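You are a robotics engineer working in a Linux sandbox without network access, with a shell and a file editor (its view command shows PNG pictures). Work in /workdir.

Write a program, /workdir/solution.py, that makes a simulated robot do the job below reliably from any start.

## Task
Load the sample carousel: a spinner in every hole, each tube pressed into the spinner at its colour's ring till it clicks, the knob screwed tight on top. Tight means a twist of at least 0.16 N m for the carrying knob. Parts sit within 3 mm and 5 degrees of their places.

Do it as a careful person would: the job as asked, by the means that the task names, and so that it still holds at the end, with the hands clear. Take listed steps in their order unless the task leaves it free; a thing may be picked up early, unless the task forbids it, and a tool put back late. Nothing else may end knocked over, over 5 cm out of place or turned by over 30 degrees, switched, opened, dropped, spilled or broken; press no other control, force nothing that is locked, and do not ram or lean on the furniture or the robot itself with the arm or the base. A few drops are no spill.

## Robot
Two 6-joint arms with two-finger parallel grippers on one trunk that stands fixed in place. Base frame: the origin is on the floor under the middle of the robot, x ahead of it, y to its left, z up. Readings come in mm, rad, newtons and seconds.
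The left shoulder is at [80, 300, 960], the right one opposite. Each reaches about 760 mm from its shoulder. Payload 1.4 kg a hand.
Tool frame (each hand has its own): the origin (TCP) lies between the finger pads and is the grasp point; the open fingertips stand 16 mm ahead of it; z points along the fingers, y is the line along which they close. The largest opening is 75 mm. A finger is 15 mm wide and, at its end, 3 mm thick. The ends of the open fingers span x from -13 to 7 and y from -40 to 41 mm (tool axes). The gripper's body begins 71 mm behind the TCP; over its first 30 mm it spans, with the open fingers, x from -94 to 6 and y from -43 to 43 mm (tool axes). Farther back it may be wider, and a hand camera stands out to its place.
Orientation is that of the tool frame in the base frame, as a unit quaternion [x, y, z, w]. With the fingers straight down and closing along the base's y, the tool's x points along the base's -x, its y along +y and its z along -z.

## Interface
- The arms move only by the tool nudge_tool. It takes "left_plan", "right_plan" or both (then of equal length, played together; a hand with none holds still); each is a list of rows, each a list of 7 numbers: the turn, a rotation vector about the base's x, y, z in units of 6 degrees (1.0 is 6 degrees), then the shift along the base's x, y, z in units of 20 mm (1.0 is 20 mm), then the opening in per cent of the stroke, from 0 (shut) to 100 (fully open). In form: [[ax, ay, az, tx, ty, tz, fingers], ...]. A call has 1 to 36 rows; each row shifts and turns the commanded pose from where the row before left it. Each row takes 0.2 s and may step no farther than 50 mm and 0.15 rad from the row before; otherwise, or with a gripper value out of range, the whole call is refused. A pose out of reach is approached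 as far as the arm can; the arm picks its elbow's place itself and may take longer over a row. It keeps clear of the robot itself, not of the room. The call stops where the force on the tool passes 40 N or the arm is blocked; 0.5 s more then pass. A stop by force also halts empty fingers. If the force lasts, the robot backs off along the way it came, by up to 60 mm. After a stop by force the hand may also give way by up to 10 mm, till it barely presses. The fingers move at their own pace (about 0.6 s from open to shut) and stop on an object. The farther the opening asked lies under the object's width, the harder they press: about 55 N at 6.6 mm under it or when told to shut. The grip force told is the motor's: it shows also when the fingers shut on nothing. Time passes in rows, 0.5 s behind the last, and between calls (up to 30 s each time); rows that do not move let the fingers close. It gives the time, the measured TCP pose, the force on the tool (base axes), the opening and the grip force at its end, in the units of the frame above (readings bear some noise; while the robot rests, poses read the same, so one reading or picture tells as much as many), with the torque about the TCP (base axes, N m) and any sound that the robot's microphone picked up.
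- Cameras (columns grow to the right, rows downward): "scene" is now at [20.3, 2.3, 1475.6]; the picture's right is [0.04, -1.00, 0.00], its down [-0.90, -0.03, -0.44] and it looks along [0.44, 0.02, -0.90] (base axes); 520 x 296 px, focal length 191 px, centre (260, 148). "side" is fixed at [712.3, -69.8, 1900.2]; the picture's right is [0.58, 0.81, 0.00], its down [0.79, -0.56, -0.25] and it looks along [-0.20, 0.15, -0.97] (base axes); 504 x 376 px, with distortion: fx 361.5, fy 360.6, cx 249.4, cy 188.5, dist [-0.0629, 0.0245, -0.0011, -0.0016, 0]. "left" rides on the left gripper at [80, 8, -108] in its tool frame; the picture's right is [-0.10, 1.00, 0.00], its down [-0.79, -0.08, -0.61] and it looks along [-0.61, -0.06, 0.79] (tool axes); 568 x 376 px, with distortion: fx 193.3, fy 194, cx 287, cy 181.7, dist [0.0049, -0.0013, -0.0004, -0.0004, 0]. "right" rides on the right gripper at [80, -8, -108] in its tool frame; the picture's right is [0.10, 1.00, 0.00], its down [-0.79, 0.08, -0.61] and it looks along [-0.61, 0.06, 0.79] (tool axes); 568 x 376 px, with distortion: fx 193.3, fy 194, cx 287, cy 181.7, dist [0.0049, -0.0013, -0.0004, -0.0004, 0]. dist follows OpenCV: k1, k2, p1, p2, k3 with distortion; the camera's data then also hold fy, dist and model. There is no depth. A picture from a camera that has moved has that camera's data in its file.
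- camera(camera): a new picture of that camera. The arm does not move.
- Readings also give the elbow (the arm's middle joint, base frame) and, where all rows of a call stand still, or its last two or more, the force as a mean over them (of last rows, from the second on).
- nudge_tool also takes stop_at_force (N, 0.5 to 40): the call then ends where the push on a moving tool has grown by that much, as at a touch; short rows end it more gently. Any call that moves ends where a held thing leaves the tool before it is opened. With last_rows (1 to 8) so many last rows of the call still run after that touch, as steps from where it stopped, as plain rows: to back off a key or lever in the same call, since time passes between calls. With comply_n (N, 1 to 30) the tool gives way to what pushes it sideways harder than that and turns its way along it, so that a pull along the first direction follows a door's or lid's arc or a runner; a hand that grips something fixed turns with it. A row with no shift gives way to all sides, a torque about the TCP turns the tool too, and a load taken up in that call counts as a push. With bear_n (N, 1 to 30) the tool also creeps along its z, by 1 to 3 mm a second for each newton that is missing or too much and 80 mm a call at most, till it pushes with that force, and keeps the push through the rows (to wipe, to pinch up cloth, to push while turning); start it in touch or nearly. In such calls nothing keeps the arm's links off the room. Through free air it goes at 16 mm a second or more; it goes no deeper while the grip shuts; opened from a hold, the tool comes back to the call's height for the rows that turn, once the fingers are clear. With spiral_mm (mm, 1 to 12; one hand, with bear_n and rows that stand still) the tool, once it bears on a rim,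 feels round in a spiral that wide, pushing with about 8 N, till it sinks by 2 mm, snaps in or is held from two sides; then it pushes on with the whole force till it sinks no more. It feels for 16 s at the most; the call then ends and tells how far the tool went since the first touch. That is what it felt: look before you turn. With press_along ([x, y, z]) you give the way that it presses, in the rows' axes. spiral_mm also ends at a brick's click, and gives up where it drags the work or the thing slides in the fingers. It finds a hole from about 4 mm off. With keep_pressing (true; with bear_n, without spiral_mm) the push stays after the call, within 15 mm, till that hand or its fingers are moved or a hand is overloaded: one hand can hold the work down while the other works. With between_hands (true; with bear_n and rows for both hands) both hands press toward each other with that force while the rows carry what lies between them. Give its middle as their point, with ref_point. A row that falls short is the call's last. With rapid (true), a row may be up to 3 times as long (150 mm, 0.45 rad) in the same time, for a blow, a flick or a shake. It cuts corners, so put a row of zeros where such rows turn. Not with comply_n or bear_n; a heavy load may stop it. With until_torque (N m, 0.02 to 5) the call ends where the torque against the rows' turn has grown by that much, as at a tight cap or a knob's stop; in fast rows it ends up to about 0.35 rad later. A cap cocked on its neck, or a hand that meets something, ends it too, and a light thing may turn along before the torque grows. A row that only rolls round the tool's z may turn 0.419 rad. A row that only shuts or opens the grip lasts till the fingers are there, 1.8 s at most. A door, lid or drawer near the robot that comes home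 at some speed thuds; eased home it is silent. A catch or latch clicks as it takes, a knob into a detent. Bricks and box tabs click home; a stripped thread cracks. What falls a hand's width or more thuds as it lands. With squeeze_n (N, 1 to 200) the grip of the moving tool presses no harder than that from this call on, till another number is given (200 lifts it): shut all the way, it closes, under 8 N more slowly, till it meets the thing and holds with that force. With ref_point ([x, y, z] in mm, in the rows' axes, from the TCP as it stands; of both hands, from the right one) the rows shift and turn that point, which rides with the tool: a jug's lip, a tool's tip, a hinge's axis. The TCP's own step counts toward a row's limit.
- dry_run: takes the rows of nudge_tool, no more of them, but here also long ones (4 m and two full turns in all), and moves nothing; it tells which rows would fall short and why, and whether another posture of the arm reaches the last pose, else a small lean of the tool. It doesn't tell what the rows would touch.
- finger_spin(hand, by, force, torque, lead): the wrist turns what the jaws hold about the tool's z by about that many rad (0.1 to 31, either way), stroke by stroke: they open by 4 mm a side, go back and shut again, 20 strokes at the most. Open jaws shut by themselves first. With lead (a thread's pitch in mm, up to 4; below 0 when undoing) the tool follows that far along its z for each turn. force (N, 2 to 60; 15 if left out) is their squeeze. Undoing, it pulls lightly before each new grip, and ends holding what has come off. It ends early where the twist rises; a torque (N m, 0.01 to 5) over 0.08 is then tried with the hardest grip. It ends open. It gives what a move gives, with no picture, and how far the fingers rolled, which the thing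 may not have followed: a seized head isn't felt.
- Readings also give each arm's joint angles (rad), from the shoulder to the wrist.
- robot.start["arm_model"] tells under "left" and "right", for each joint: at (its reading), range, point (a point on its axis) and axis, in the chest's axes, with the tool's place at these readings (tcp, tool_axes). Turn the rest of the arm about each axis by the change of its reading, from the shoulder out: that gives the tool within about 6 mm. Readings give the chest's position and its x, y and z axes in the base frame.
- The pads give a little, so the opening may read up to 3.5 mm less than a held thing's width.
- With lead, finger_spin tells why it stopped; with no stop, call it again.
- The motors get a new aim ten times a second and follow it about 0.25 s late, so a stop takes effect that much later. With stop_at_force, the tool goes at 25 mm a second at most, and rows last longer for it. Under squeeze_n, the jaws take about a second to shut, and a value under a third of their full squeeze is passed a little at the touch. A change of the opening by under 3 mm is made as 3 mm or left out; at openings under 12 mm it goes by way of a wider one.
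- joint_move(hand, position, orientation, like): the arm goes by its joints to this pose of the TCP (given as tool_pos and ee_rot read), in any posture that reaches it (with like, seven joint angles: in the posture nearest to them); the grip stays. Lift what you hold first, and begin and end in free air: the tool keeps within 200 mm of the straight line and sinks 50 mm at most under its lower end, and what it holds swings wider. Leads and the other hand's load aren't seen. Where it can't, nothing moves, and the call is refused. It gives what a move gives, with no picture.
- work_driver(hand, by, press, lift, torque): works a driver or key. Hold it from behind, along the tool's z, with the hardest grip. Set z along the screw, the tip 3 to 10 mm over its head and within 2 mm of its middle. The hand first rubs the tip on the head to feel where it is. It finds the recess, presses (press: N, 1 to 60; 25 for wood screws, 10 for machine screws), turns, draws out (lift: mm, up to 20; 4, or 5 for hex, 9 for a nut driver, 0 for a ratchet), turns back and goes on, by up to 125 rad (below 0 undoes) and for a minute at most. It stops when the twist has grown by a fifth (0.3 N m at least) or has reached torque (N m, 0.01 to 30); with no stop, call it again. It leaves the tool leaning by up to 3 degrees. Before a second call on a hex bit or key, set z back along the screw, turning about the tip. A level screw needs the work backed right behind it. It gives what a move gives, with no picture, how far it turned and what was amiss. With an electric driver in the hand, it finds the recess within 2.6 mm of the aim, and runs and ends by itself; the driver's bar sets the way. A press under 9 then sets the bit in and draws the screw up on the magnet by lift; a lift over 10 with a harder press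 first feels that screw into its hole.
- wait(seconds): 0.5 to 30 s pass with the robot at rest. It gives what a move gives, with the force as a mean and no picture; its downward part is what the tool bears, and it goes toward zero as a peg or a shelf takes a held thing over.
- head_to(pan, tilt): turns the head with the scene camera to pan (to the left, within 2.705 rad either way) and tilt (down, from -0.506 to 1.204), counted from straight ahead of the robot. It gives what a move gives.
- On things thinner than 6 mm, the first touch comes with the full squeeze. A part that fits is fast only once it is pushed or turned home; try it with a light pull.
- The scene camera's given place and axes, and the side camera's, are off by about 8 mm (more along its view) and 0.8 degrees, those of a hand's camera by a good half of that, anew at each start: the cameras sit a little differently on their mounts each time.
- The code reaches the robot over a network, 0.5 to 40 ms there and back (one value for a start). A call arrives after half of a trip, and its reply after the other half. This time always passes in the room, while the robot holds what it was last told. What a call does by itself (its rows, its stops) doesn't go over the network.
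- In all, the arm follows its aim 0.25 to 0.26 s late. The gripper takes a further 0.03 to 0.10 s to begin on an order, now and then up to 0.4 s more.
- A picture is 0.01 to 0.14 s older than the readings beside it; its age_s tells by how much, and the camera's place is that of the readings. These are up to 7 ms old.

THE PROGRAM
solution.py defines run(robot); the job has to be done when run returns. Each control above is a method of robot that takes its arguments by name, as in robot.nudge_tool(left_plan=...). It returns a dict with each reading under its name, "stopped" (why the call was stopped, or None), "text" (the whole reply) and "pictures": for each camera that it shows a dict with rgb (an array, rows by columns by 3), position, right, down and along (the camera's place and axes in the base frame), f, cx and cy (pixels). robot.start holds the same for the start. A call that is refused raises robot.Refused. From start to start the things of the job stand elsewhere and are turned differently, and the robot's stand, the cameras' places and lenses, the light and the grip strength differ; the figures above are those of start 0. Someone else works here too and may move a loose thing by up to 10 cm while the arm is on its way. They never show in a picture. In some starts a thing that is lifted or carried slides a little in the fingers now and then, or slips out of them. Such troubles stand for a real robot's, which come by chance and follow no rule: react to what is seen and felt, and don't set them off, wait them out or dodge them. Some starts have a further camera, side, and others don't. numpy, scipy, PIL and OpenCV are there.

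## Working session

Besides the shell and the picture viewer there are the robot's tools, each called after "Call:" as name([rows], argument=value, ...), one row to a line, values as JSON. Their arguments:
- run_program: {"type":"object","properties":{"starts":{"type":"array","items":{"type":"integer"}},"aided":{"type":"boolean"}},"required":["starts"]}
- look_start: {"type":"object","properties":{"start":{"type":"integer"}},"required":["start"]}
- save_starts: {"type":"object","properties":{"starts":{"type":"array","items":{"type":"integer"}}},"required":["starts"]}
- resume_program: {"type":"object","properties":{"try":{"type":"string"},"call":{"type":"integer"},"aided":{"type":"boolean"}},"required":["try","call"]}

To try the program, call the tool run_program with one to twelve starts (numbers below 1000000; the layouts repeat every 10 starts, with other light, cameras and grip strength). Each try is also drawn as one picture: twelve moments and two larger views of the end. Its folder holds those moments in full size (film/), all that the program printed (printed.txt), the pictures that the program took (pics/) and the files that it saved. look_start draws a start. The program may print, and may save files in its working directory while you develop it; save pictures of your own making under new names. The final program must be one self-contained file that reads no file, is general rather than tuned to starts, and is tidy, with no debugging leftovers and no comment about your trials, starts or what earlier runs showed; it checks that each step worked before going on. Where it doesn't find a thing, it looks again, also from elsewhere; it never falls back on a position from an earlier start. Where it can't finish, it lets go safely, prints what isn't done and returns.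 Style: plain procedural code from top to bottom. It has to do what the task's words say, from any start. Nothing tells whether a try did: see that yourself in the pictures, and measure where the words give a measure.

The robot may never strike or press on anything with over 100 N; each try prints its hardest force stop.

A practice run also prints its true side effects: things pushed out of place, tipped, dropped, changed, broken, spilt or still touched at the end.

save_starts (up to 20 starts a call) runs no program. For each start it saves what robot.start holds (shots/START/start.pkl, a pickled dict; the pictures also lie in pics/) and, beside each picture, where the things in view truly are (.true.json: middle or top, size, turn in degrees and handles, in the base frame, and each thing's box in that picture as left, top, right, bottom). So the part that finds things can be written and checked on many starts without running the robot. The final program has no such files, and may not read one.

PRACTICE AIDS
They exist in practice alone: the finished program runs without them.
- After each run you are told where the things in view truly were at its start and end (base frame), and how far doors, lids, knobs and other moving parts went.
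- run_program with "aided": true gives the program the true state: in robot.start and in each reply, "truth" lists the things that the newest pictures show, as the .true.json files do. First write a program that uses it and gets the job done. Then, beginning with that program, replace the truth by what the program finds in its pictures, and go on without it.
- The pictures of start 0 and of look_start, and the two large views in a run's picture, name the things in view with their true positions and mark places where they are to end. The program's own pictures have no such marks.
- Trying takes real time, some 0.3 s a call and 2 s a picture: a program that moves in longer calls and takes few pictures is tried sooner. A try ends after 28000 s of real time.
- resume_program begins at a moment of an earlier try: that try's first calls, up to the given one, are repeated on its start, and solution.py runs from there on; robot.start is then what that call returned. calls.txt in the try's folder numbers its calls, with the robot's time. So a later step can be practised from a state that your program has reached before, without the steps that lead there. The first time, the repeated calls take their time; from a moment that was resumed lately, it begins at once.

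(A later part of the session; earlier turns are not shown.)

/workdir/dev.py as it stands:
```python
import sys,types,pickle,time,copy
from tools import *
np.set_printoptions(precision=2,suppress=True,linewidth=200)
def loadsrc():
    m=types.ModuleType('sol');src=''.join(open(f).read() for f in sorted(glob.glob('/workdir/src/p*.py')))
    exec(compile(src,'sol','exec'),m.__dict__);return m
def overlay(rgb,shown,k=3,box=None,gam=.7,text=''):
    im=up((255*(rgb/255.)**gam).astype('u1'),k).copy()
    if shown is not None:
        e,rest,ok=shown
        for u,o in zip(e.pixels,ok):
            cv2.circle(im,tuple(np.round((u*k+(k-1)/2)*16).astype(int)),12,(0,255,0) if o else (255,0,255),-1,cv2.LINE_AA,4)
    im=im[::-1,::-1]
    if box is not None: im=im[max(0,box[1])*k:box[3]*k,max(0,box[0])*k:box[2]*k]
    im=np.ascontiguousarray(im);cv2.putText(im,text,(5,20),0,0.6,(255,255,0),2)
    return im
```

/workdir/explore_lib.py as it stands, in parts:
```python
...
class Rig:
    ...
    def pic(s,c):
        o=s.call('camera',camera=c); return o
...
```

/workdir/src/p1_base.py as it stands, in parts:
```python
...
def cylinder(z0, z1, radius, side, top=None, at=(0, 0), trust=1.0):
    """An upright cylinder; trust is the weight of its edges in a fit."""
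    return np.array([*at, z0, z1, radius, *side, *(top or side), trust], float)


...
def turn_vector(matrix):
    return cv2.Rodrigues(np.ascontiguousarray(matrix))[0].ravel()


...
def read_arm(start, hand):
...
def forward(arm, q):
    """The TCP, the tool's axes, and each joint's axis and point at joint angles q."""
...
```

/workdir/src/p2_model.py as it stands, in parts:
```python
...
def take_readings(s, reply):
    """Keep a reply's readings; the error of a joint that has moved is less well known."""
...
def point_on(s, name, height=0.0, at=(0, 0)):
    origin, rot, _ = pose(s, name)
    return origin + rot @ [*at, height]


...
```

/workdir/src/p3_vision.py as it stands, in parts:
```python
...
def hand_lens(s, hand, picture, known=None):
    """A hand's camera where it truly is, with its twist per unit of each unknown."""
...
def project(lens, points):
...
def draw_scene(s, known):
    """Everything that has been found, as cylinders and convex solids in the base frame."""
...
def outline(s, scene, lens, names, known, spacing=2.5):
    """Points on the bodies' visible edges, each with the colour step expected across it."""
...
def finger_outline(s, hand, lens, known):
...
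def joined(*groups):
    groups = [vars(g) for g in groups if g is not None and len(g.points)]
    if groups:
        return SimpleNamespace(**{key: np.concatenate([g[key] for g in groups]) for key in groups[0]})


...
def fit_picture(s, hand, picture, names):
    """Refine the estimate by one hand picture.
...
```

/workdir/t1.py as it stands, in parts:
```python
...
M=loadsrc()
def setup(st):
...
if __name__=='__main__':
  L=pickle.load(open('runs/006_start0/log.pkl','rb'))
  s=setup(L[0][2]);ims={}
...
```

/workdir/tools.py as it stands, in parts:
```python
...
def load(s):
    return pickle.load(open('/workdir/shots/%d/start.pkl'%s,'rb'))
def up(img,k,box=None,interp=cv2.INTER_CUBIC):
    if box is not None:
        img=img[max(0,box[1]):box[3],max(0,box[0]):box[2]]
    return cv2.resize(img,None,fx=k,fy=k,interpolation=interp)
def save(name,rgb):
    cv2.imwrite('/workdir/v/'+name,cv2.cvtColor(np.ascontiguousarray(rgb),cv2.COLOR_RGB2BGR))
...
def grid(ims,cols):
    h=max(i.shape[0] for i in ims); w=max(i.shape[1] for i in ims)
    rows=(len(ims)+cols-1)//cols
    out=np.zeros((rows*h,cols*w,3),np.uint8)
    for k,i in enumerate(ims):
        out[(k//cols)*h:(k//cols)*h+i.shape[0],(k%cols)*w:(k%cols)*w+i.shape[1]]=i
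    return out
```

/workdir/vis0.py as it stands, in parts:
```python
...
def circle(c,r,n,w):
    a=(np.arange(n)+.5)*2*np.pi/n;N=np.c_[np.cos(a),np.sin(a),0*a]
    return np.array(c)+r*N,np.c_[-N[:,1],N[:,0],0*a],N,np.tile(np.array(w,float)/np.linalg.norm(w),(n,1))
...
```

```bash
cd /workdir; cat tools.py kin.py explore_lib.py; cat e4.py; ls shots/0 shots/0/*; cat shots/0/pics/*scene*.true.json 2>/dev/null | head -c 3000
```

```text
import cv2, numpy as np, pickle, json, glob, os
def load(s):
    return pickle.load(open('/workdir/shots/%d/start.pkl'%s,'rb'))
def up(img,k,box=None,interp=cv2.INTER_CUBIC):
    if box is not None:
        img=img[max(0,box[1]):box[3],max(0,box[0]):box[2]]
    return cv2.resize(img,None,fx=k,fy=k,interpolation=interp)
def save(name,rgb):
    cv2.imwrite('/workdir/v/'+name,cv2.cvtColor(np.ascontiguousarray(rgb),cv2.COLOR_RGB2BGR))
def rd(p):
    return cv2.cvtColor(cv2.imread(p),cv2.COLOR_BGR2RGB)
def grid(ims,cols):
    h=max(i.shape[0] for i in ims); w=max(i.shape[1] for i in ims)
    rows=(len(ims)+cols-1)//cols
    out=np.zeros((rows*h,cols*w,3),np.uint8)
    for k,i in enumerate(ims):
        out[(k//cols)*h:(k//cols)*h+i.shape[0],(k%cols)*w:(k%cols)*w+i.shape[1]]=i
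    return out
import numpy as np
from scipy.spatial.transform import Rotation as Rot
def rotv(v): return Rot.from_rotvec(v).as_matrix()
def logr(R): return Rot.from_matrix(R).as_rotvec()
def toolR(az,tilt,roll=0.):
    R0=np.diag([-1.,1,-1])
    return rotv([0,0,az])@rotv([0,-tilt,0])@R0@rotv([0,0,roll])
J=[0,1,3,4,5,6]
def fk(m,q,chest=np.array([0,0,960.])):
    R=np.eye(3);p=np.zeros(3);ax=[];pt=[]
    for k,j in enumerate(J):
        a=np.array(m['axis'][j]);a=a/np.linalg.norm(a);c=np.array(m['point'][j])
        ax.append(R@a);pt.append(R@c+p+chest)
        Rj=rotv(a*(q[k]-m['at'][j]))
        p=R@(c-Rj@c)+p;R=R@Rj
    T=np.array(m['tool_axes']).T
    u,_,v=np.linalg.svd(T);T=u@v
    return R@np.array(m['tcp'])+p+chest,R@T,np.array(ax),np.array(pt)
def ik(m,P,R,q0=None):
    lo=np.array([m['range'][j][0] for j in J]);hi=np.array([m['range'][j][1] for j in J]);lo[2]=0.26
    q=np.array([m['at'][j] for j in J]) if q0 is None else np.array(q0,float)
    for it in range(60):
        p,r,ax,pt=fk(m,q)
        e=np.r_[P-p,200*logr(R@r.T)]
        if np.linalg.norm(e)<0.05:break
        Jm=np.vstack([np.cross(ax,p-pt).T,200*ax.T])
        d=Jm.T@np.linalg.solve(Jm@Jm.T+25*np.eye(6),e)
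        d*=min(1,0.4/np.abs(d).max())
        q=np.clip(q+d,lo,hi)
    return q,np.linalg.norm(e)
import pickle, time, os
LOG=[];VERB=0
class Rig:
    def __init__(s,robot):
        s.r=robot; s.last=robot.start; LOG.append(('start',{},robot.start))
        s.cmd={h:s.pose(h) for h in ('left','right')}
    def call(s,name,**kw):
        t=time.time()
        o=getattr(s.r,name)(**kw)
        if 'left_tool_pos' in o: s.last=o
        LOG.append((name,kw,{k:v for k,v in o.items()}))
        s.dt=time.time()-t
        return o
    def pose(s,h):
        return np.array(s.last[h+'_tool_pos'],float),Rot.from_quat(s.last[h+'_ee_rot']).as_matrix()
    def rel(s,h,dp,dr=(0,0,0),op=100,step=40,tail=0,**kw):
        dp=np.array(dp,float);dr=np.array(dr,float)
        n=max(1,int(np.ceil(max(np.linalg.norm(dp)/step,np.linalg.norm(dr)/0.12))))
        row=[float(x) for x in np.r_[np.degrees(dr)/6/n,dp/20/n,op]]
        return s.call('nudge_tool',**{h+'_plan':[row]*n+[[0,0,0,0,0,0,op]]*tail},**kw)
    def go(s,h,P,R,op=100,**kw):
        p,r=s.cmd[h]
        o=s.rel(h,np.array(P)-p,logr(R@r.T),op,**kw)
        s.cmd[h]=(np.array(P,float),R)
        p,r=s.pose(h)
        if VERB: print(h,'go',np.round(P,1),'err',np.round(p-P,1),np.round(np.degrees(logr(r@R.T)),2),'F',o[h+'_ft_force'],o['stopped'],'t',o['clock'],'dt %.2f'%s.dt,list(o.get('pictures',{})))
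        return o
    def pic(s,c):
        o=s.call('camera',camera=c); return o
def dump():
    pickle.dump(LOG,open('log.pkl','wb'))
def run(robot):
    g=Rig(robot); rad=np.radians
    try:
        g.go('left',[400,300,1000],toolR(0,rad(20)))
        g.go('right',[290,-300,1000],toolR(0,rad(20)))
        g.go('left',[500,20,1030],toolR(rad(-20),rad(55)),tail=4)
        g.go('right',[400,-110,1020],toolR(rad(70),rad(50)),tail=4);g.pic('right')
        g.rel('left',[0,0,0],op=0,tail=4);g.pic('right')
        g.go('left',[500,20,1030],toolR(rad(-20),rad(55),rad(90)),op=33,tail=4);g.pic('right')
        g.go('left',[500,20,1030],toolR(rad(-20),rad(55),rad(-90)),op=33,tail=4);g.pic('right')
        g.go('left',[400,300,1000],toolR(0,rad(20)))
        for az,t,P in ((30,30,[480,-50,1000]),(10,30,[480,-50,1000]),(50,40,[480,-50,1000]),(30,55,[500,-40,980]),(30,15,[450,-50,980])):
            g.go('right',P,toolR(rad(az),rad(t)),tail=4);g.pic('right')
        g.go('right',[340,-230,1000],toolR(rad(15),rad(30)),tail=4);g.pic('right')
        g.go('right',[350,-230,920],toolR(rad(15),rad(45)),tail=4);g.pic('right')
        g.go('right',[360,-240,870],toolR(rad(15),rad(55)),tail=4);g.pic('right')
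        g.go('right',[300,-300,1000],toolR(rad(0),rad(30)),tail=4)
        g.go('left',[400,80,900],toolR(rad(-33),rad(20)),tail=4);g.pic('left')
        g.go('left',[410,75,800],toolR(rad(-33),rad(30)),tail=4);g.pic('left')
        g.go('left',[395,85,790],toolR(rad(-33),rad(50)),tail=4);g.pic('left')
        g.go('left',[395,85,900],toolR(rad(-33),rad(50)),tail=4)
        g.go('left',[440,270,900],toolR(rad(0),rad(40)),tail=4);g.pic('left')
        g.go('left',[450,270,860],toolR(rad(10),rad(50)),tail=4);g.pic('left')
        g.go('left',[420,270,830],toolR(rad(10),rad(55)),tail=4);g.pic('left')
    finally:
        dump()
shots/0/start.pkl

shots/0:
pics
start.pkl

shots/0/pics:
000_left.json
000_left.png
000_left.true.json
000_right.json
000_right.png
000_right.true.json
000_scene.json
000_scene.png
000_scene.true.json
000_side.json
000_side.png
000_side.true.json
{"time_s": 0.0, "things": [{"name": "sample carousel", "centre": [583.0, 21.0, 839.0], "size": [208.0, 208.0, 198.0], "yaw": -91.0, "tilt": 0, "foot_top_z": [740.0, 938.0], "box": [235, 65, 287, 121]}, {"name": "carousel spinner", "centre": [498.0, 190.0, 783.0], "size": [25.0, 25.0, 74.0], "yaw": 16.0, "tilt": 0, "foot_top_z": [746.0, 820.0], "box": [217, 106, 224, 115]}, {"name": "carousel spinner", "centre": [484.0, 238.0, 783.0], "size": [25.0, 25.0, 74.0], "yaw": 41.0, "tilt": 0, "foot_top_z": [746.0, 820.0], "box": [205, 108, 212, 117]}, {"name": "carousel spinner", "centre": [470.0, 286.0, 783.0], "size": [25.0, 25.0, 74.0], "yaw": 66.0, "tilt": 0, "foot_top_z": [746.0, 820.0], "box": [195, 110, 200, 120]}, {"name": "carousel spinner", "centre": [457.0, 334.0, 783.0], "size": [25.0, 25.0, 74.0], "yaw": 91.0, "tilt": 0, "foot_top_z": [746.0, 820.0], "box": [180, 113, 188, 122]}, {"name": "carousel spinner",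 "centre": [549.0, 204.0, 783.0], "size": [25.0, 25.0, 74.0], "yaw": 116.0, "tilt": 0, "foot_top_z": [746.0, 820.0], "box": [215, 96, 222, 105]}, {"name": "carousel spinner", "centre": [536.0, 252.0, 783.0], "size": [25.0, 25.0, 74.0], "yaw": 141.0, "tilt": 0, "foot_top_z": [746.0, 820.0], "box": [203, 98, 210, 107]}, {"name": "carousel spinner", "centre": [522.0, 300.0, 783.0], "size": [25.0, 25.0, 74.0], "yaw": 166.0, "tilt": 0, "foot_top_z": [746.0, 820.0]}, {"name": "carousel spinner", "centre": [509.0, 349.0, 783.0], "size": [25.0, 25.0, 74.0], "yaw": -169.0, "tilt": 0, "foot_top_z": [746.0, 820.0], "box": [180, 105, 187, 112]}, {"name": "red-capped tube", "centre": [479.0, -233.0, 836.0], "size": [12.0, 12.0, 181.0], "yaw": 17.0, "tilt": 1, "foot_top_z": [746.0, 927.0]}, {"name": "blue-capped tube", "centre": [414.0, -200.0, 836.0], "size": [12.0, 12.0, 181.0], "yaw": 17.0, "tilt": 1, "foot_top_z": [746.0, 927.0], "box": [314, 110, 325, 131]}, {"name": "yellow-capped tube", "centre": [451.0, -137.0, 836.0], "size": [12.0, 12.0, 181.0], "yaw": 17.0, "tilt": 1, "foot_top_z": [746.0, 927.0], "box": [298, 101, 306, 122]}, {"name": "green-capped tube", "centre": [441.0, -296.0, 836.0], "size": [12.0, 12.0, 181.0], "yaw": 17.0, "tilt": 1, "foot_top_z": [746.0, 927.0]}, {"name": "white-capped tube", "centre": [400.0, -153.0, 836.0], "size": [12.0, 12.0, 181.0], "yaw": 17.0, "tilt": 1, "foot_top_z": [746.0, 927.0], "box": [303, 113, 311, 131]}, {"name": "purple-capped tube", "centre": [464.0, -185.0, 836.0], "size": [12.0, 12.0, 181.0], "yaw": 17.0, "tilt": 1, "foot_top_z": [746.0, 927.0]}, {"name": "orange-capped tube", "centre": [427.0, -248.0, 836.0], "size": [12.0, 12.0, 181.0], "yaw": 17.0, "tilt": 1, "foot_top_z": [746.0, 927.0], "box": [326, 108, 339, 128]}]}
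```

View /workdir/start0/pics/000_scene.png

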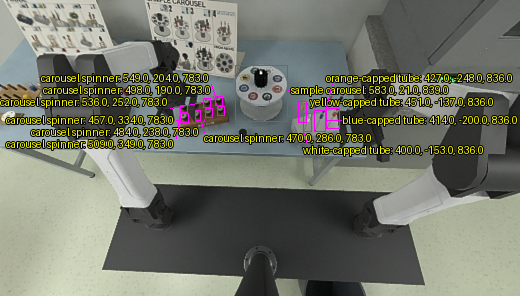

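```bash
cd /workdir; cat > t2.py <<'E'
from t1 import *
L=pickle.load(open('runs/006_start0/log.pkl','rb'))
ims=[]
for i,(n,kw,o) in enumerate(L):
    for c,p in o.get('pictures',{}).items():
        if c in M.HANDS and i in (24,26,28,31,33,35,38,40,42):
            im=np.ascontiguousarray((255*(p['rgb'][::-1,::-1]/255.)**.7).astype('u1'));cv2.putText(im,str(i),(5,20),0,.6,(255,255,0),2);ims.append(im)
save('a.png',grid(ims,3))
E
python t2.py
```

```text
(no output)
```

View /workdir/v/a.png

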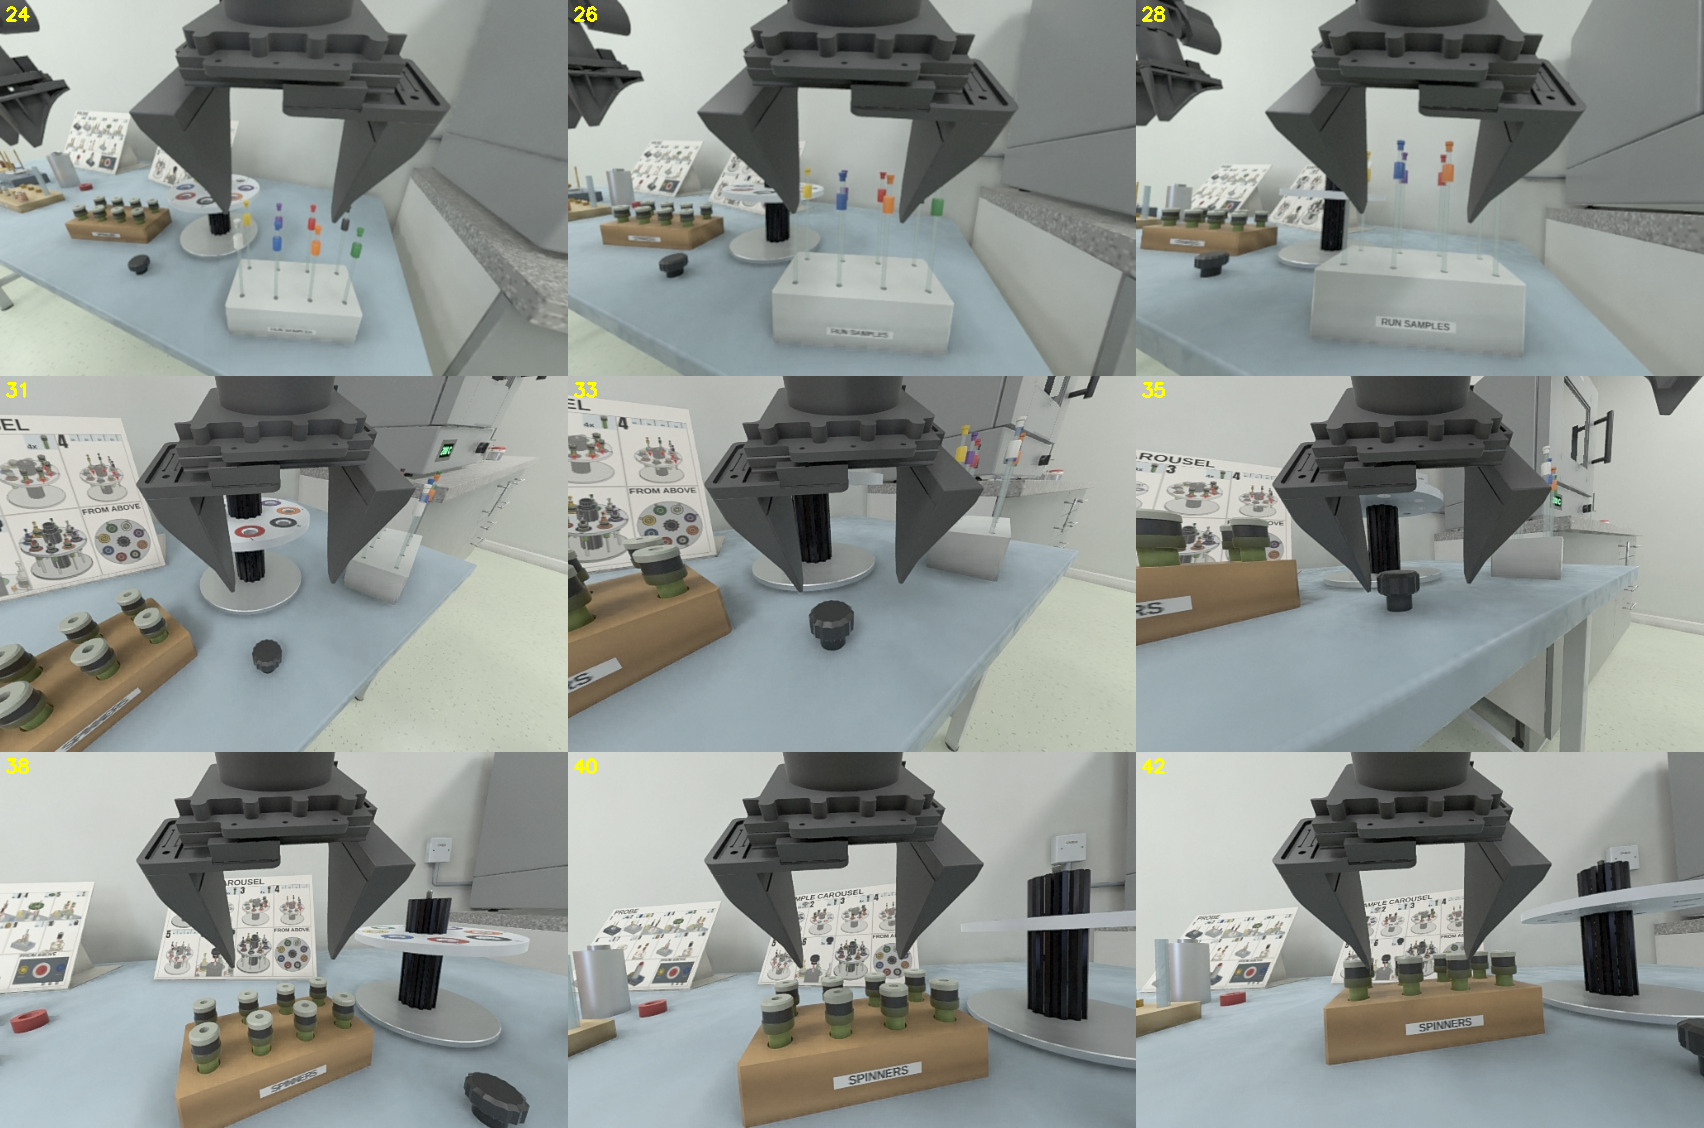

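```bash
cd /workdir; cat >> dev.py <<'E'
def wire(M,s,hand,pic,names,k=8,centre=None,half=(40,40),gam=.6,text=''):
    """zoomed crop with the model's edges as dots"""
    known={};lens=M.hand_lens(s,hand,pic,known)
    e=M.joined(M.outline(s,M.draw_scene(s,known),lens,names,known,spacing=1.2),M.finger_outline(s,hand,lens,known) if hand in names else None)
    u=M.project(lens,np.array(centre)[None])[0].round().astype(int)
    x0,y0=max(u[0]-half[0],0),max(u[1]-half[1],0)
    im=up((255*(pic['rgb']/255.)**gam).astype('u1'),k,(x0,y0,u[0]+half[0],u[1]+half[1])).copy()
    if e is not None:
        for p in M.project(lens,e.points): cv2.circle(im,tuple(np.round(((p-[x0,y0])*k+(k-1)/2)*16).astype(int)),16,(255,0,0),-1,cv2.LINE_AA,4)
    im=np.ascontiguousarray(im[::-1,::-1]);cv2.putText(im,text,(5,20),0,0.6,(255,255,0),2)
    return im
E
cat > t2.py <<'E'
from t1 import *
M.BLOCKS['tube rack']=(93,44,65,(160,162,157),(192,195,188))
M.CYLINDERS['knob']=[M.cylinder(0,14,10,(25,25,27)),M.cylinder(14,26,17,(28,28,30))]
L=pickle.load(open('runs/006_start0/log.pkl','rb'))
s=setup(L[0][2]);ims=[]
for i,(n,kw,o) in enumerate(L):
    if 'left_tool_pos' in o: M.take_readings(s,o)
    for c,p in o.get('pictures',{}).items():
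        if c not in M.HANDS or i<12: continue
        r=M.fit_picture(s,c,p,sorted(s.found-{'tube rack'}))
        if i in(26,28):
            ims.append(wire(M,s,c,p,sorted(s.found),3,M.point_on(s,'tube rack',80),(110,110),text=str(i)))
        if i==28: ims.append(wire(M,s,c,p,sorted(s.found),8,M.point_on(s,'blue tube',160,(25,0)),(41,41),text=str(i)))
        if i in(33,35): ims.append(wire(M,s,c,p,sorted(s.found),8,M.point_on(s,'knob',14),(41,41),text=str(i)))
        if i in(40,): ims.append(wire(M,s,c,p,sorted(s.found),8,M.point_on(s,'spinner 1',55,(25,0)),(41,41),text=str(i)))
print(M.point_on(s,'knob'))
save('a.png',grid(ims,3))
E
python t2.py
```

```text
[415.63  93.63 740.09]
```

View /workdir/v/a.png

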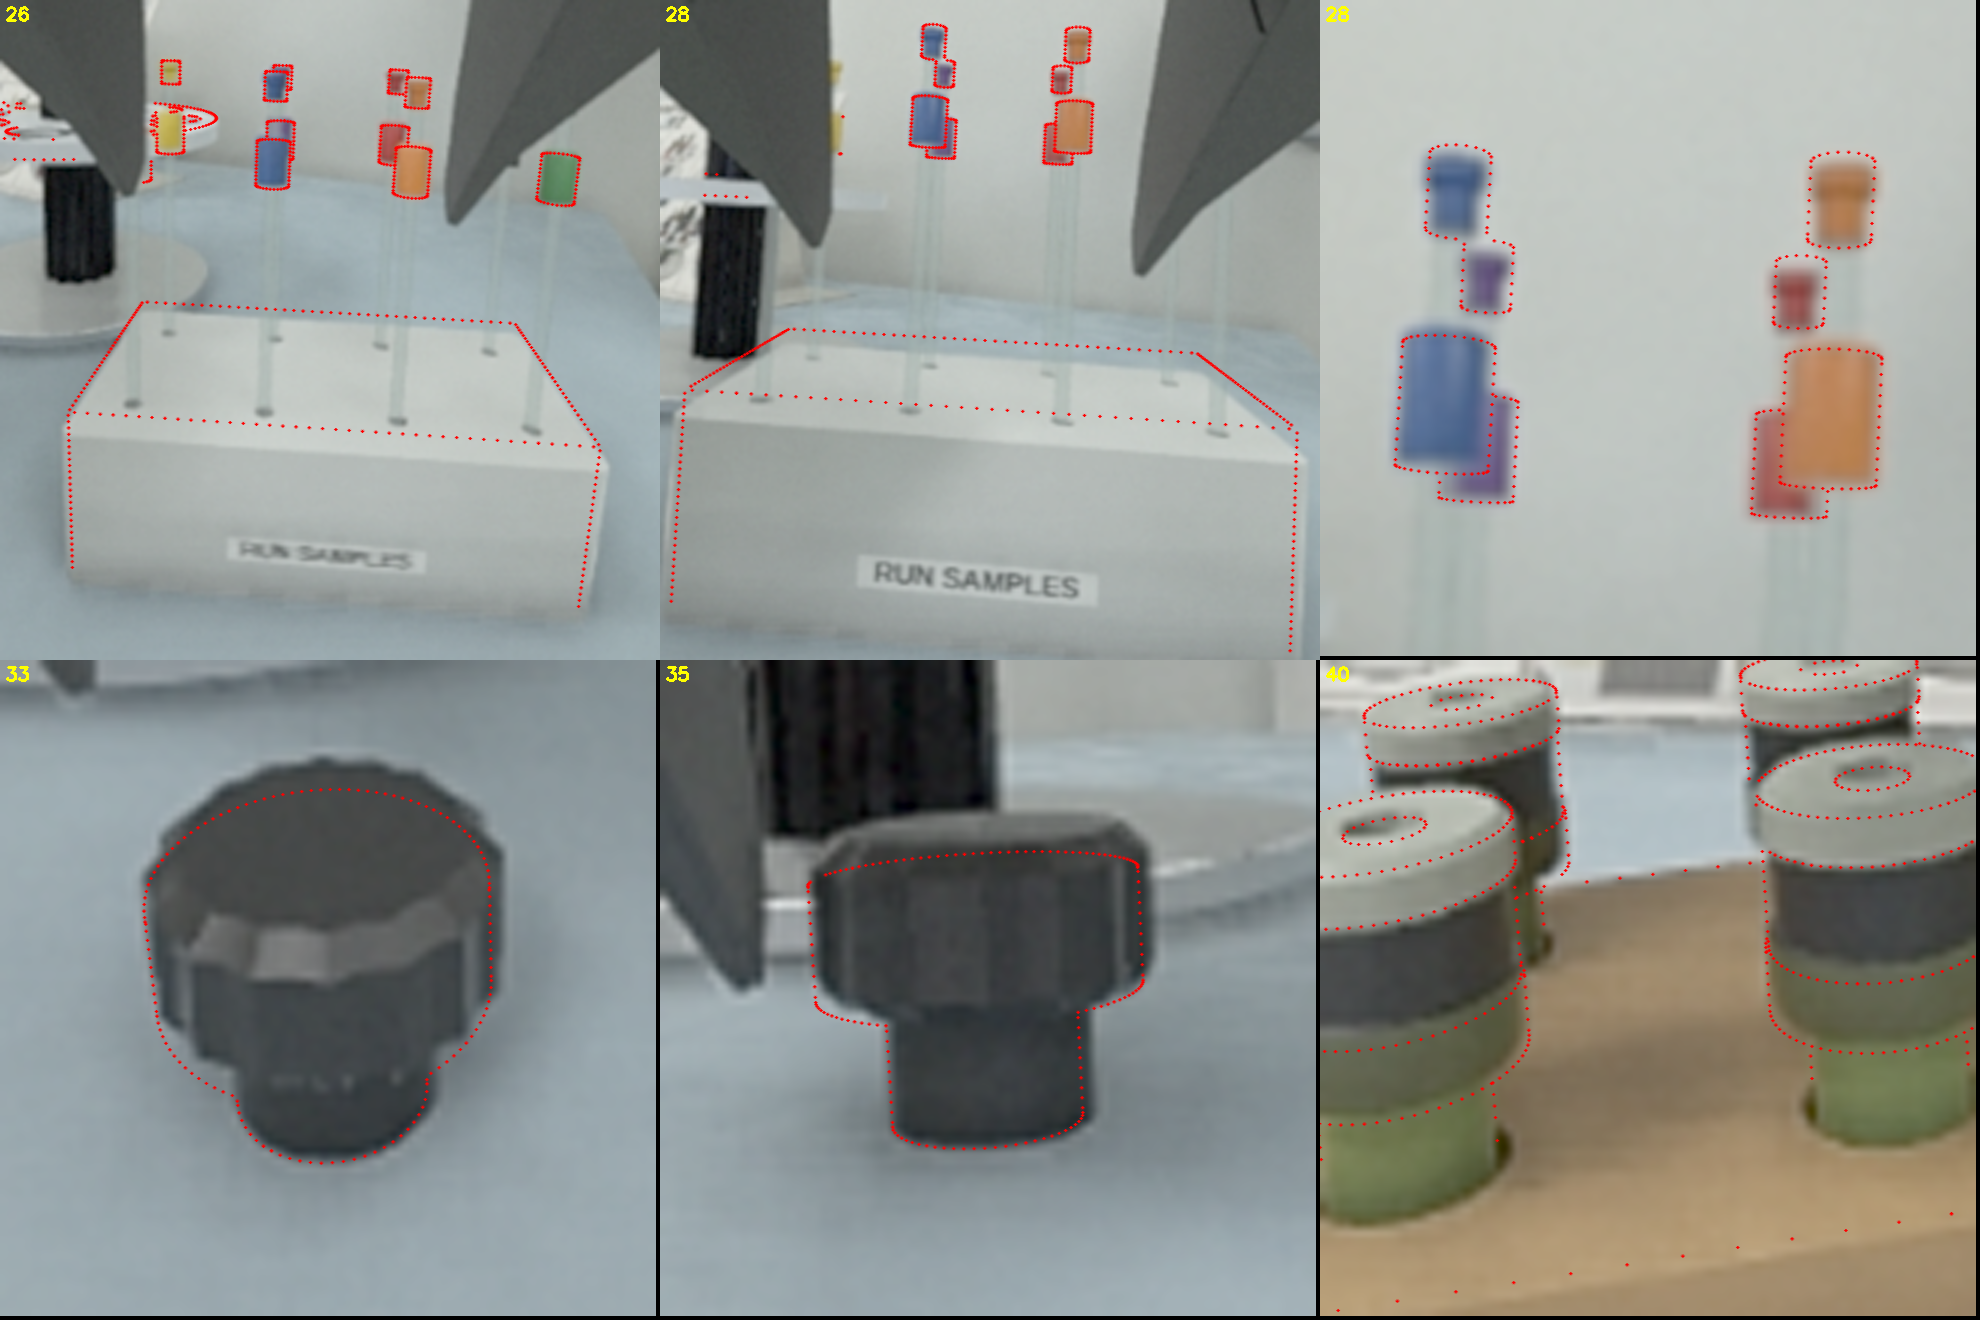

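```bash
cd /workdir; cat > t3.py <<'E'
from dev import *
M=loadsrc()
np.set_printoptions(precision=3)
for k in (0,9):
  st=load(k)
  for h in M.HANDS:
    a=M.read_arm(st,h)
    p,r,ax,pt=M.forward(a,np.zeros(6))
    if k==0 or h=='left': print(h,'tcp',p,'\n',np.hstack([ax,pt]),'\n',r,a.low,a.high)
L=pickle.load(open('runs/006_start0/log.pkl','rb'))
from scipy.spatial.transform import Rotation as Rot
for h in M.HANDS:
  a=M.read_arm(L[0][2],h);E=[]
  for n,kw,o in L:
    if 'left_tool_pos' in o:
        p,r=M.forward(a,np.array(o[h+'_joint angles'])[M.JOINTS])[:2]
        E.append(np.r_[p-o[h+'_tool_pos'],np.degrees(M.turn_vector(r@Rot.from_quat(o[h+'_ee_rot']).as_matrix().T))])
  print(np.mean(E,0),np.std(E,0))
print(L[3][2]['left_joint angles'],L[3][2]['text'])
E
python t3.py; cat e2.py | head -60
```

```text
left tcp [  63.964  133.469 1543.059] 
 [[   0.       0.      -1.      60.     299.8    919.   ]
 [  -0.       1.       0.      80.     299.817  959.9  ]
 [  -0.       1.       0.      79.949  299.811 1223.935]
 [  -0.       1.      -0.      19.947  299.801 1468.989]
 [  -1.      -0.      -0.     -19.477  299.731 1543.038]
 [  -0.       1.       0.      19.992  264.465 1543.1  ]] 
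 [[ 1. -0.  0.]
 [ 0. -0. -1.]
 [ 0.  1. -0.]] [-2.583 -1.536  0.035 -1.536  0.035 -2.059] [3.019 2.059 3.054 1.536 3.107 2.059]
right tcp [  64.105 -133.837 1542.85 ] 
 [[   0.       0.       1.      60.    -300.2    919.   ]
 [   0.       1.       0.      80.001 -300.195  959.9  ]
 [   0.       1.       0.      80.015 -300.143 1223.939]
 [   0.       1.      -0.      20.098 -300.19  1468.902]
 [   1.      -0.       0.     -19.429 -300.179 1542.876]
 [   0.       1.      -0.      20.005 -264.843 1542.926]] 
 [[ 1.  0.  0.]
 [-0.  0.  1.]
 [ 0. -1.  0.]] [-2.583 -1.536  0.035 -1.536  0.035 -2.059] [3.019 2.059 3.054 1.536 3.107 2.059]
left tcp [  63.93   133.585 1543.129] 
 [[   0.       0.      -1.      59.9    299.9    919.2  ]
 [   0.       1.       0.      79.9    299.831  960.1  ]
 [   0.       1.       0.      79.887  299.863 1224.135]
 [   0.       1.      -0.      19.932  299.869 1469.123]
 [  -1.       0.       0.     -19.618  299.935 1543.16 ]
 [   0.       1.      -0.      19.93   264.642 1543.147]] 
 [[ 1.  0. -0.]
 [-0. -0. -1.]
 [-0.  1. -0.]] [-2.583 -1.536  0.035 -1.536  0.035 -2.059] [3.019 2.059 3.054 1.536 3.107 2.059]
[ 0.03  -0.188 -0.103  0.006 -0.005 -0.005] [0.228 0.254 0.275 0.066 0.071 0.069]
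[-0.003 -0.223 -0.175 -0.001 -0.006 -0.009] [0.217 0.198 0.312 0.07  0.085 0.049]
[0.623, 0.284, 0.0, 1.546, 0.398, 1.784, 0.168] clock: 5.2
left_tool_pos: [488.9, 26.0, 1028.0]
left_ee_rot: [0.157, 0.88, -0.081, 0.44]
left_ft_force: [-2.7, 2.5, -1.2]
left_mean force: [-2.52, 2.08, -1.56]
left_wrist_torque: [0.01, 0.09, -0.03]
left_opening: 75.0
left_grip_force: 0.0
left_joint angles: [0.623, 0.284, 0.0, 1.546, 0.398, 1.784, 0.168]
left_elbow: [135.9, 245.0, 1213.0]
right_tool_pos: [291.8, -300.4, 995.9]
right_ee_rot: [-0.006, 0.985, -0.006, 0.17]
right_ft_force: [-0.6, 0.0, -1.2]
right_mean force: [0.05, 0.69, -1.34]
right_wrist_torque: [0.0, 0.01, 0.0]
right_opening: 75.0
right_grip_force: 0.0
right_joint angles: [0.009, -0.302, 0.0, 2.014, 1.087, 1.585, -0.005]
right_elbow: [2.0, -301.1, 1212.0]
left joints allow a turn about the tool's z of: [2.269, -1.92]
chest position: [0.0, -0.2, 959.9]
chest axes: [[1.0, 0.0, 0.0], [0.0, 1.0, 0.0], [0.0, 0.0, 1.0]]
head pan, tilt: [0.037, 1.119]
def run(robot):
    g=Rig(robot); rad=np.radians
    m=robot.start['arm_model']['left']
    def qn(): return np.array(g.last['left_joint angles'])[J]
    try:
        g.go('left',[400,300,1000],toolR(0,rad(20)))
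        g.go('left',[490,75,990],toolR(rad(-28),rad(35)),tail=3);g.pic('left')
        qc,_=ik(m,*g.cmd['left'],qn())
        for w in (0.5,1,2):
            g.call('wait',seconds=w); print(np.degrees(qc-qn()).round(2))
        for j,steps in ((3,[2,2,2,2,2,-2,-2,-2,-2,-2,-2,-2,-2,2,2,2]),(1,[1,1,1,-1,-1,-1,-1,-1,-1,1,1,1]),(2,[1,1,1,-1,-1,-1,-1,-1,-1,1,1,1]),(0,[.5,.5,1,-.5,-.5,-1,-1,1]),(4,[1,1,2,-1,-1,-2,-2,2]),(5,[1,1,2,-1,-1,-2,-2,2])):
            for s in steps:
                qc[j]+=rad(s);p,R,_,_=fk(m,qc);p0,R0=g.cmd['left']
                o=g.rel('left',p-p0,logr(R@R0.T),tail=2);g.cmd['left']=(p,R)
                print(j,s,'cmd-q',np.degrees(qc-qn()).round(2),'q',np.degrees(qn()).round(2),o['left_ft_force'],o['left_wrist_torque'])
                g.call('camera',camera='left')
        for op in (100,66,33,0):
            g.rel('left',[0,0,0],op=op,tail=3);g.pic('left');print(g.last['left_opening'])
    finally:
        dump()
```

```bash
cd /workdir; cat > t3.py <<'E'
import re
for r in ('004_start0','004_start12'):
  print(r);prev=None;out={}
  for l in open(f'runs/{r}/printed.txt'):
    m=re.match(r'(\d) (\S+) cmd-q \[(.*?)\] q \[(.*?)\]',l)
    if m:
        j=int(m[1]);lag=[float(x) for x in m[3].split()];q=[float(x) for x in m[4].split()]
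        out.setdefault(j,[]).append('%s:%.2f(%.2f)'%(m[2],q[j]-prev[j] if prev else 0,lag[j]));prev=q
  for j,v in out.items(): print(j,' '.join(v))
E
python t3.py; head -3 runs/004_start0/printed.txt; cat e3.py | head -40; cat runs/005_start0/printed.txt | cut -c1-220 | head -50
```

```text
004_start0
3 2:0.00(0.37) 2:1.43(0.94) 2:1.61(1.33) 2:2.46(0.87) 2:2.12(0.75) -2:0.00(-1.25) -2:-1.09(-2.16) -2:-2.29(-1.87) -2:-1.72(-2.15) -2:-2.29(-1.86) -2:-1.72(-2.14) -2:-2.41(-1.74) -2:-1.60(-2.13) 2:0.00(-0.13) 2:0.74(1.12) 2:2.30(0.83)
1 1:0.23(1.59) 1:1.20(1.39) 1:0.92(1.47) -1:0.00(0.47) -1:-0.12(-0.41) -1:0.00(-1.41) -1:-0.11(-2.30) -1:-1.09(-2.21) -1:-1.20(-2.01) 1:0.11(-1.12) 1:0.00(-0.12) 1:0.06(0.82)
2 1:0.12(0.94) 1:0.68(1.25) 1:0.69(1.56) -1:0.00(0.56) -1:-0.11(-0.32) -1:-0.80(-0.52) -1:-0.41(-1.12) -1:-0.97(-1.15) -1:-1.49(-0.66) 1:0.00(0.34) 1:0.12(1.23) 1:0.97(1.25)
0 0.5:0.05(0.39) 0.5:0.52(0.38) 1:1.09(0.29) -0.5:-0.17(-0.04) -0.5:-0.23(-0.31) -1:-0.98(-0.33) -1:-1.09(-0.25) 1:0.41(0.35)
4 1:0.23(0.63) 1:0.68(0.94) 2:1.89(1.05) -1:0.00(0.05) -1:-0.22(-0.72) -2:-1.67(-1.06) -2:-2.23(-0.82) 2:0.40(0.77)
5 1:0.06(0.47) 1:0.75(0.73) 2:1.60(1.12) -1:0.00(0.12) -1:-0.11(-0.76) -2:-1.84(-0.93) -2:-2.17(-0.75) 2:0.22(1.02)
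004_start12
3 2:0.00(0.26) 2:1.09(1.17) 2:2.24(0.94) 2:2.00(0.93) 2:2.07(0.87) -2:-0.06(-1.07) -2:-1.61(-1.47) -2:-2.12(-1.35) -2:-1.77(-1.57) -2:-1.95(-1.62) -2:-1.66(-1.96) -2:-2.29(-1.67) -2:-1.72(-1.95) 2:0.00(0.05) 2:0.80(1.25) 2:1.72(1.53)
1 1:0.17(1.83) 1:1.43(1.40) 1:0.92(1.48) -1:0.00(0.48) -1:0.00(-0.52) -1:-0.12(-1.40) -1:-0.40(-2.00) -1:-1.09(-1.91) -1:-0.63(-2.28) 1:0.00(-1.28) 1:0.12(-0.40) 1:0.00(0.60)
2 1:0.11(0.63) 1:1.38(0.26) 1:0.23(1.03) -1:-0.12(0.14) -1:-0.11(-0.74) -1:-0.86(-0.88) -1:-1.15(-0.74) -1:-1.14(-0.59) -1:-0.92(-0.67) 1:0.00(0.33) 1:0.17(1.15) 1:1.21(0.95)
0 0.5:0.23(0.46) 0.5:0.45(0.50) 1:1.04(0.47) -0.5:-0.23(0.20) -0.5:-0.06(-0.25) -1:-0.92(-0.33) -1:-1.03(-0.30) 1:0.40(0.30)
4 1:0.11(1.14) 1:1.20(0.94) 2:1.89(1.04) -1:-0.11(0.16) -1:-0.17(-0.67) -2:-1.72(-0.95) -2:-2.01(-0.94) 2:0.23(0.83)
5 1:0.06(0.48) 1:0.52(0.96) 2:1.89(1.07) -1:0.00(0.07) -1:-0.06(-0.87) -2:-2.12(-0.75) -2:-1.89(-0.86) 2:0.17(0.97)
left go [ 400  300 1000] err [ 3.3  0.6 -6.4] [ 0.25  0.66 -0.77] F [0.0, -0.2, -1.1] None t 1.2 dt 1.30 []
left go [490  75 990] err [-10.8   5.1   0.4] [0.25 1.46 1.03] F [-3.2, 0.8, -1.2] None t 3.7 dt 1.92 []
pic left 3 dt 1.57
def run(robot):
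    g=Rig(robot); rad=np.radians
    def show(t):
        o=g.last;print(t,o['left_tool_pos'],o['left_ft_force'],o['left_wrist_torque'],o['left_opening'],o['left_grip_force'],o['stopped'],[(x['centre'],x['yaw']) for x in g.call('camera',camera='scene')['truth'] if 'sample' in x['name']])
    try:
        g.go('left',[400,300,1000],toolR(0,rad(20)))
        R=toolR(rad(-28),rad(50))
        g.go('left',[520,55,960],R,tail=3)
        g.go('left',[580,22,908],R,tail=4,step=10);g.pic('left');show('at')
        g.rel('left',[0,0,0],op=0,tail=6,squeeze_n=25);g.pic('left');show('grip')
        for k in range(3):
            g.rel('left',[0,0,0],[0,0,rad(7)],op=0,tail=3);show('turn')
        for k in range(3):
            g.rel('left',[-12,6,0],op=0,tail=3);show('pull')
        for k in range(3):
            g.rel('left',[0,0,20],op=0,tail=3);show('lift')
        g.rel('left',[0,0,-60],op=0,tail=3,step=8);show('down')
        g.rel('left',[0,0,0],op=100,tail=4)
        g.rel('left',[-50,25,60],op=100,tail=3);show('end')
    finally:
        dump()
left go [ 400  300 1000] err [ 3.5  0.6 -5.7] [ 0.16  0.19 -0.9 ] F [0.0, -0.3, -1.2] None t 1.2 dt 0.96 []
left go [520  55 960] err [-11.2   5.   -4. ] [0.3  2.12 0.84] F [-2.7, 0.7, -0.5] None t 3.7 dt 1.39 []
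left go [580  22 908] err [-8.3  5.3  2.4] [0.06 1.61 0.77] F [-3.8, 2.4, -0.1] None t 6.8 dt 1.85 []
pic left 4 dt 1.70
at [571.7, 27.3, 910.4] [-3.8, 2.4, -0.1] [0.0, 0.09, 0.02] 75.0 0.0 None [([583.0, 21.0, 839.0], -91.0)]
pic left 7 dt 1.12
grip [570.4, 23.8, 909.7] [-5.5, 3.9, 1.5] [0.01, -0.06, 0.03] 54.0 21.3 None [([583.0, 21.0, 839.0], -91.0)]
turn [569.3, 22.0, 909.7] [-7.2, 5.2, -0.5] [-0.22, -0.15, -0.76] 53.6 26.7 None [([583.0, 21.0, 839.0], -91.0)]
turn [569.2, 20.3, 909.9] [-6.8, 4.4, 0.8] [-0.04, -0.16, -0.85] 53.6 26.6 None [([583.0, 19.0, 839.0], -88.0)]
turn [570.8, 19.0, 909.9] [-4.4, 2.8, 0.6] [0.21, -0.09, -0.47] 53.2 23.8 None [([583.0, 19.0, 839.0], -88.0)]
pull [570.7, 18.9, 910.6] [2.6, -3.1, 3.6] [0.17, -0.07, -0.46] 53.2 23.8 None [([583.0, 19.0, 839.0], -88.0)]
pull [569.2, 19.5, 910.6] [8.3, -5.9, 0.9] [0.51, -0.01, -0.15] 53.2 23.0 None [([583.0, 19.0, 839.0], -88.0)]
pull [563.7, 23.5, 912.9] [9.3, -5.5, 0.3] [0.21, -0.1, -0.34] 53.0 22.4 None [([580.0, 22.0, 842.0], -87.0)]
lift [559.5, 27.3, 915.6] [7.2, -2.3, -4.2] [-0.05, -0.14, -0.13] 52.8 22.8 None [([577.0, 26.0, 843.0], -87.0)]
lift [554.6, 30.9, 917.7] [7.3, -2.7, -7.9] [-0.27, -0.11, 0.16] 52.8 22.6 None [([574.0, 30.0, 845.0], -85.0)]
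lift [543.0, 35.7, 917.0] [4.1, -1.8, -11.2] [-0.31, -0.14, 0.12] 52.8 28.0 None [([560.0, 37.0, 842.0], -85.0)]
down [546.7, 32.7, 910.6] [2.2, -5.2, 3.8] [0.68, 0.22, 0.15] 52.8 27.9 None [([560.0, 33.0, 839.0], -88.0)]
end [500.5, 58.9, 968.2] [3.3, -1.6, 0.9] [-0.01, -0.04, -0.05] 74.8 0.0 None [([560.0, 33.0, 839.0], -88.0)]
```

```bash
cd /workdir; cat > t3.py <<'E'
from dev import *
ims=[]
for k in (0,1,2,3,4,15,6,7,8,9):
    st=load(k);p=st['pictures']['side'];
    ims.append(up(p['rgb'],1.0));print(k,st['head pan, tilt'],st['left_tool_pos'],st['right_tool_pos'])
save('a.png',grid(ims,4))
E
python t3.py; ls runs/006_start0/pics | head -8; head -5 runs/006_start0/calls.txt | cut -c1-200; df -h /workdir | tail -1
```

```text
0 [0.037, 1.119] [399.9, 300.3, 883.2] [306.8, -300.9, 882.2]
1 [-0.248, 0.819] [399.3, 303.6, 883.4] [398.8, -289.1, 884.0]
2 [0.12, 0.803] [399.6, 297.4, 883.3] [307.3, -302.7, 881.6]
3 [-0.155, 0.852] [398.8, 306.5, 884.0] [307.9, -302.2, 882.4]
4 [-0.131, 0.998] [313.5, 550.7, 886.6] [308.7, -302.5, 882.5]
15 [0.045, 0.986] [394.1, 299.8, 888.0] [308.4, -296.7, 883.0]
6 [-0.075, 1.056] [399.4, 306.5, 887.4] [399.3, -300.2, 882.5]
7 [0.216, 0.817] [398.7, 300.6, 884.2] [297.1, -303.1, 883.5]
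8 [0.204, 0.834] [399.9, 300.4, 883.3] [305.6, -304.5, 882.0]
9 [0.822, 0.99] [500.0, 303.0, 885.2] [398.6, -306.6, 883.8]
000_left.json
000_left.png
000_right.json
000_right.png
000_scene.json
000_scene.png
000_side.json
000_side.png
1 1.2 s nudge_tool
2 2.3 s nudge_tool
3 5.2 s nudge_tool
4 8.7 s nudge_tool
5 8.7 s camera
/dev/vda        252G  1.6G   80G   2% /
```

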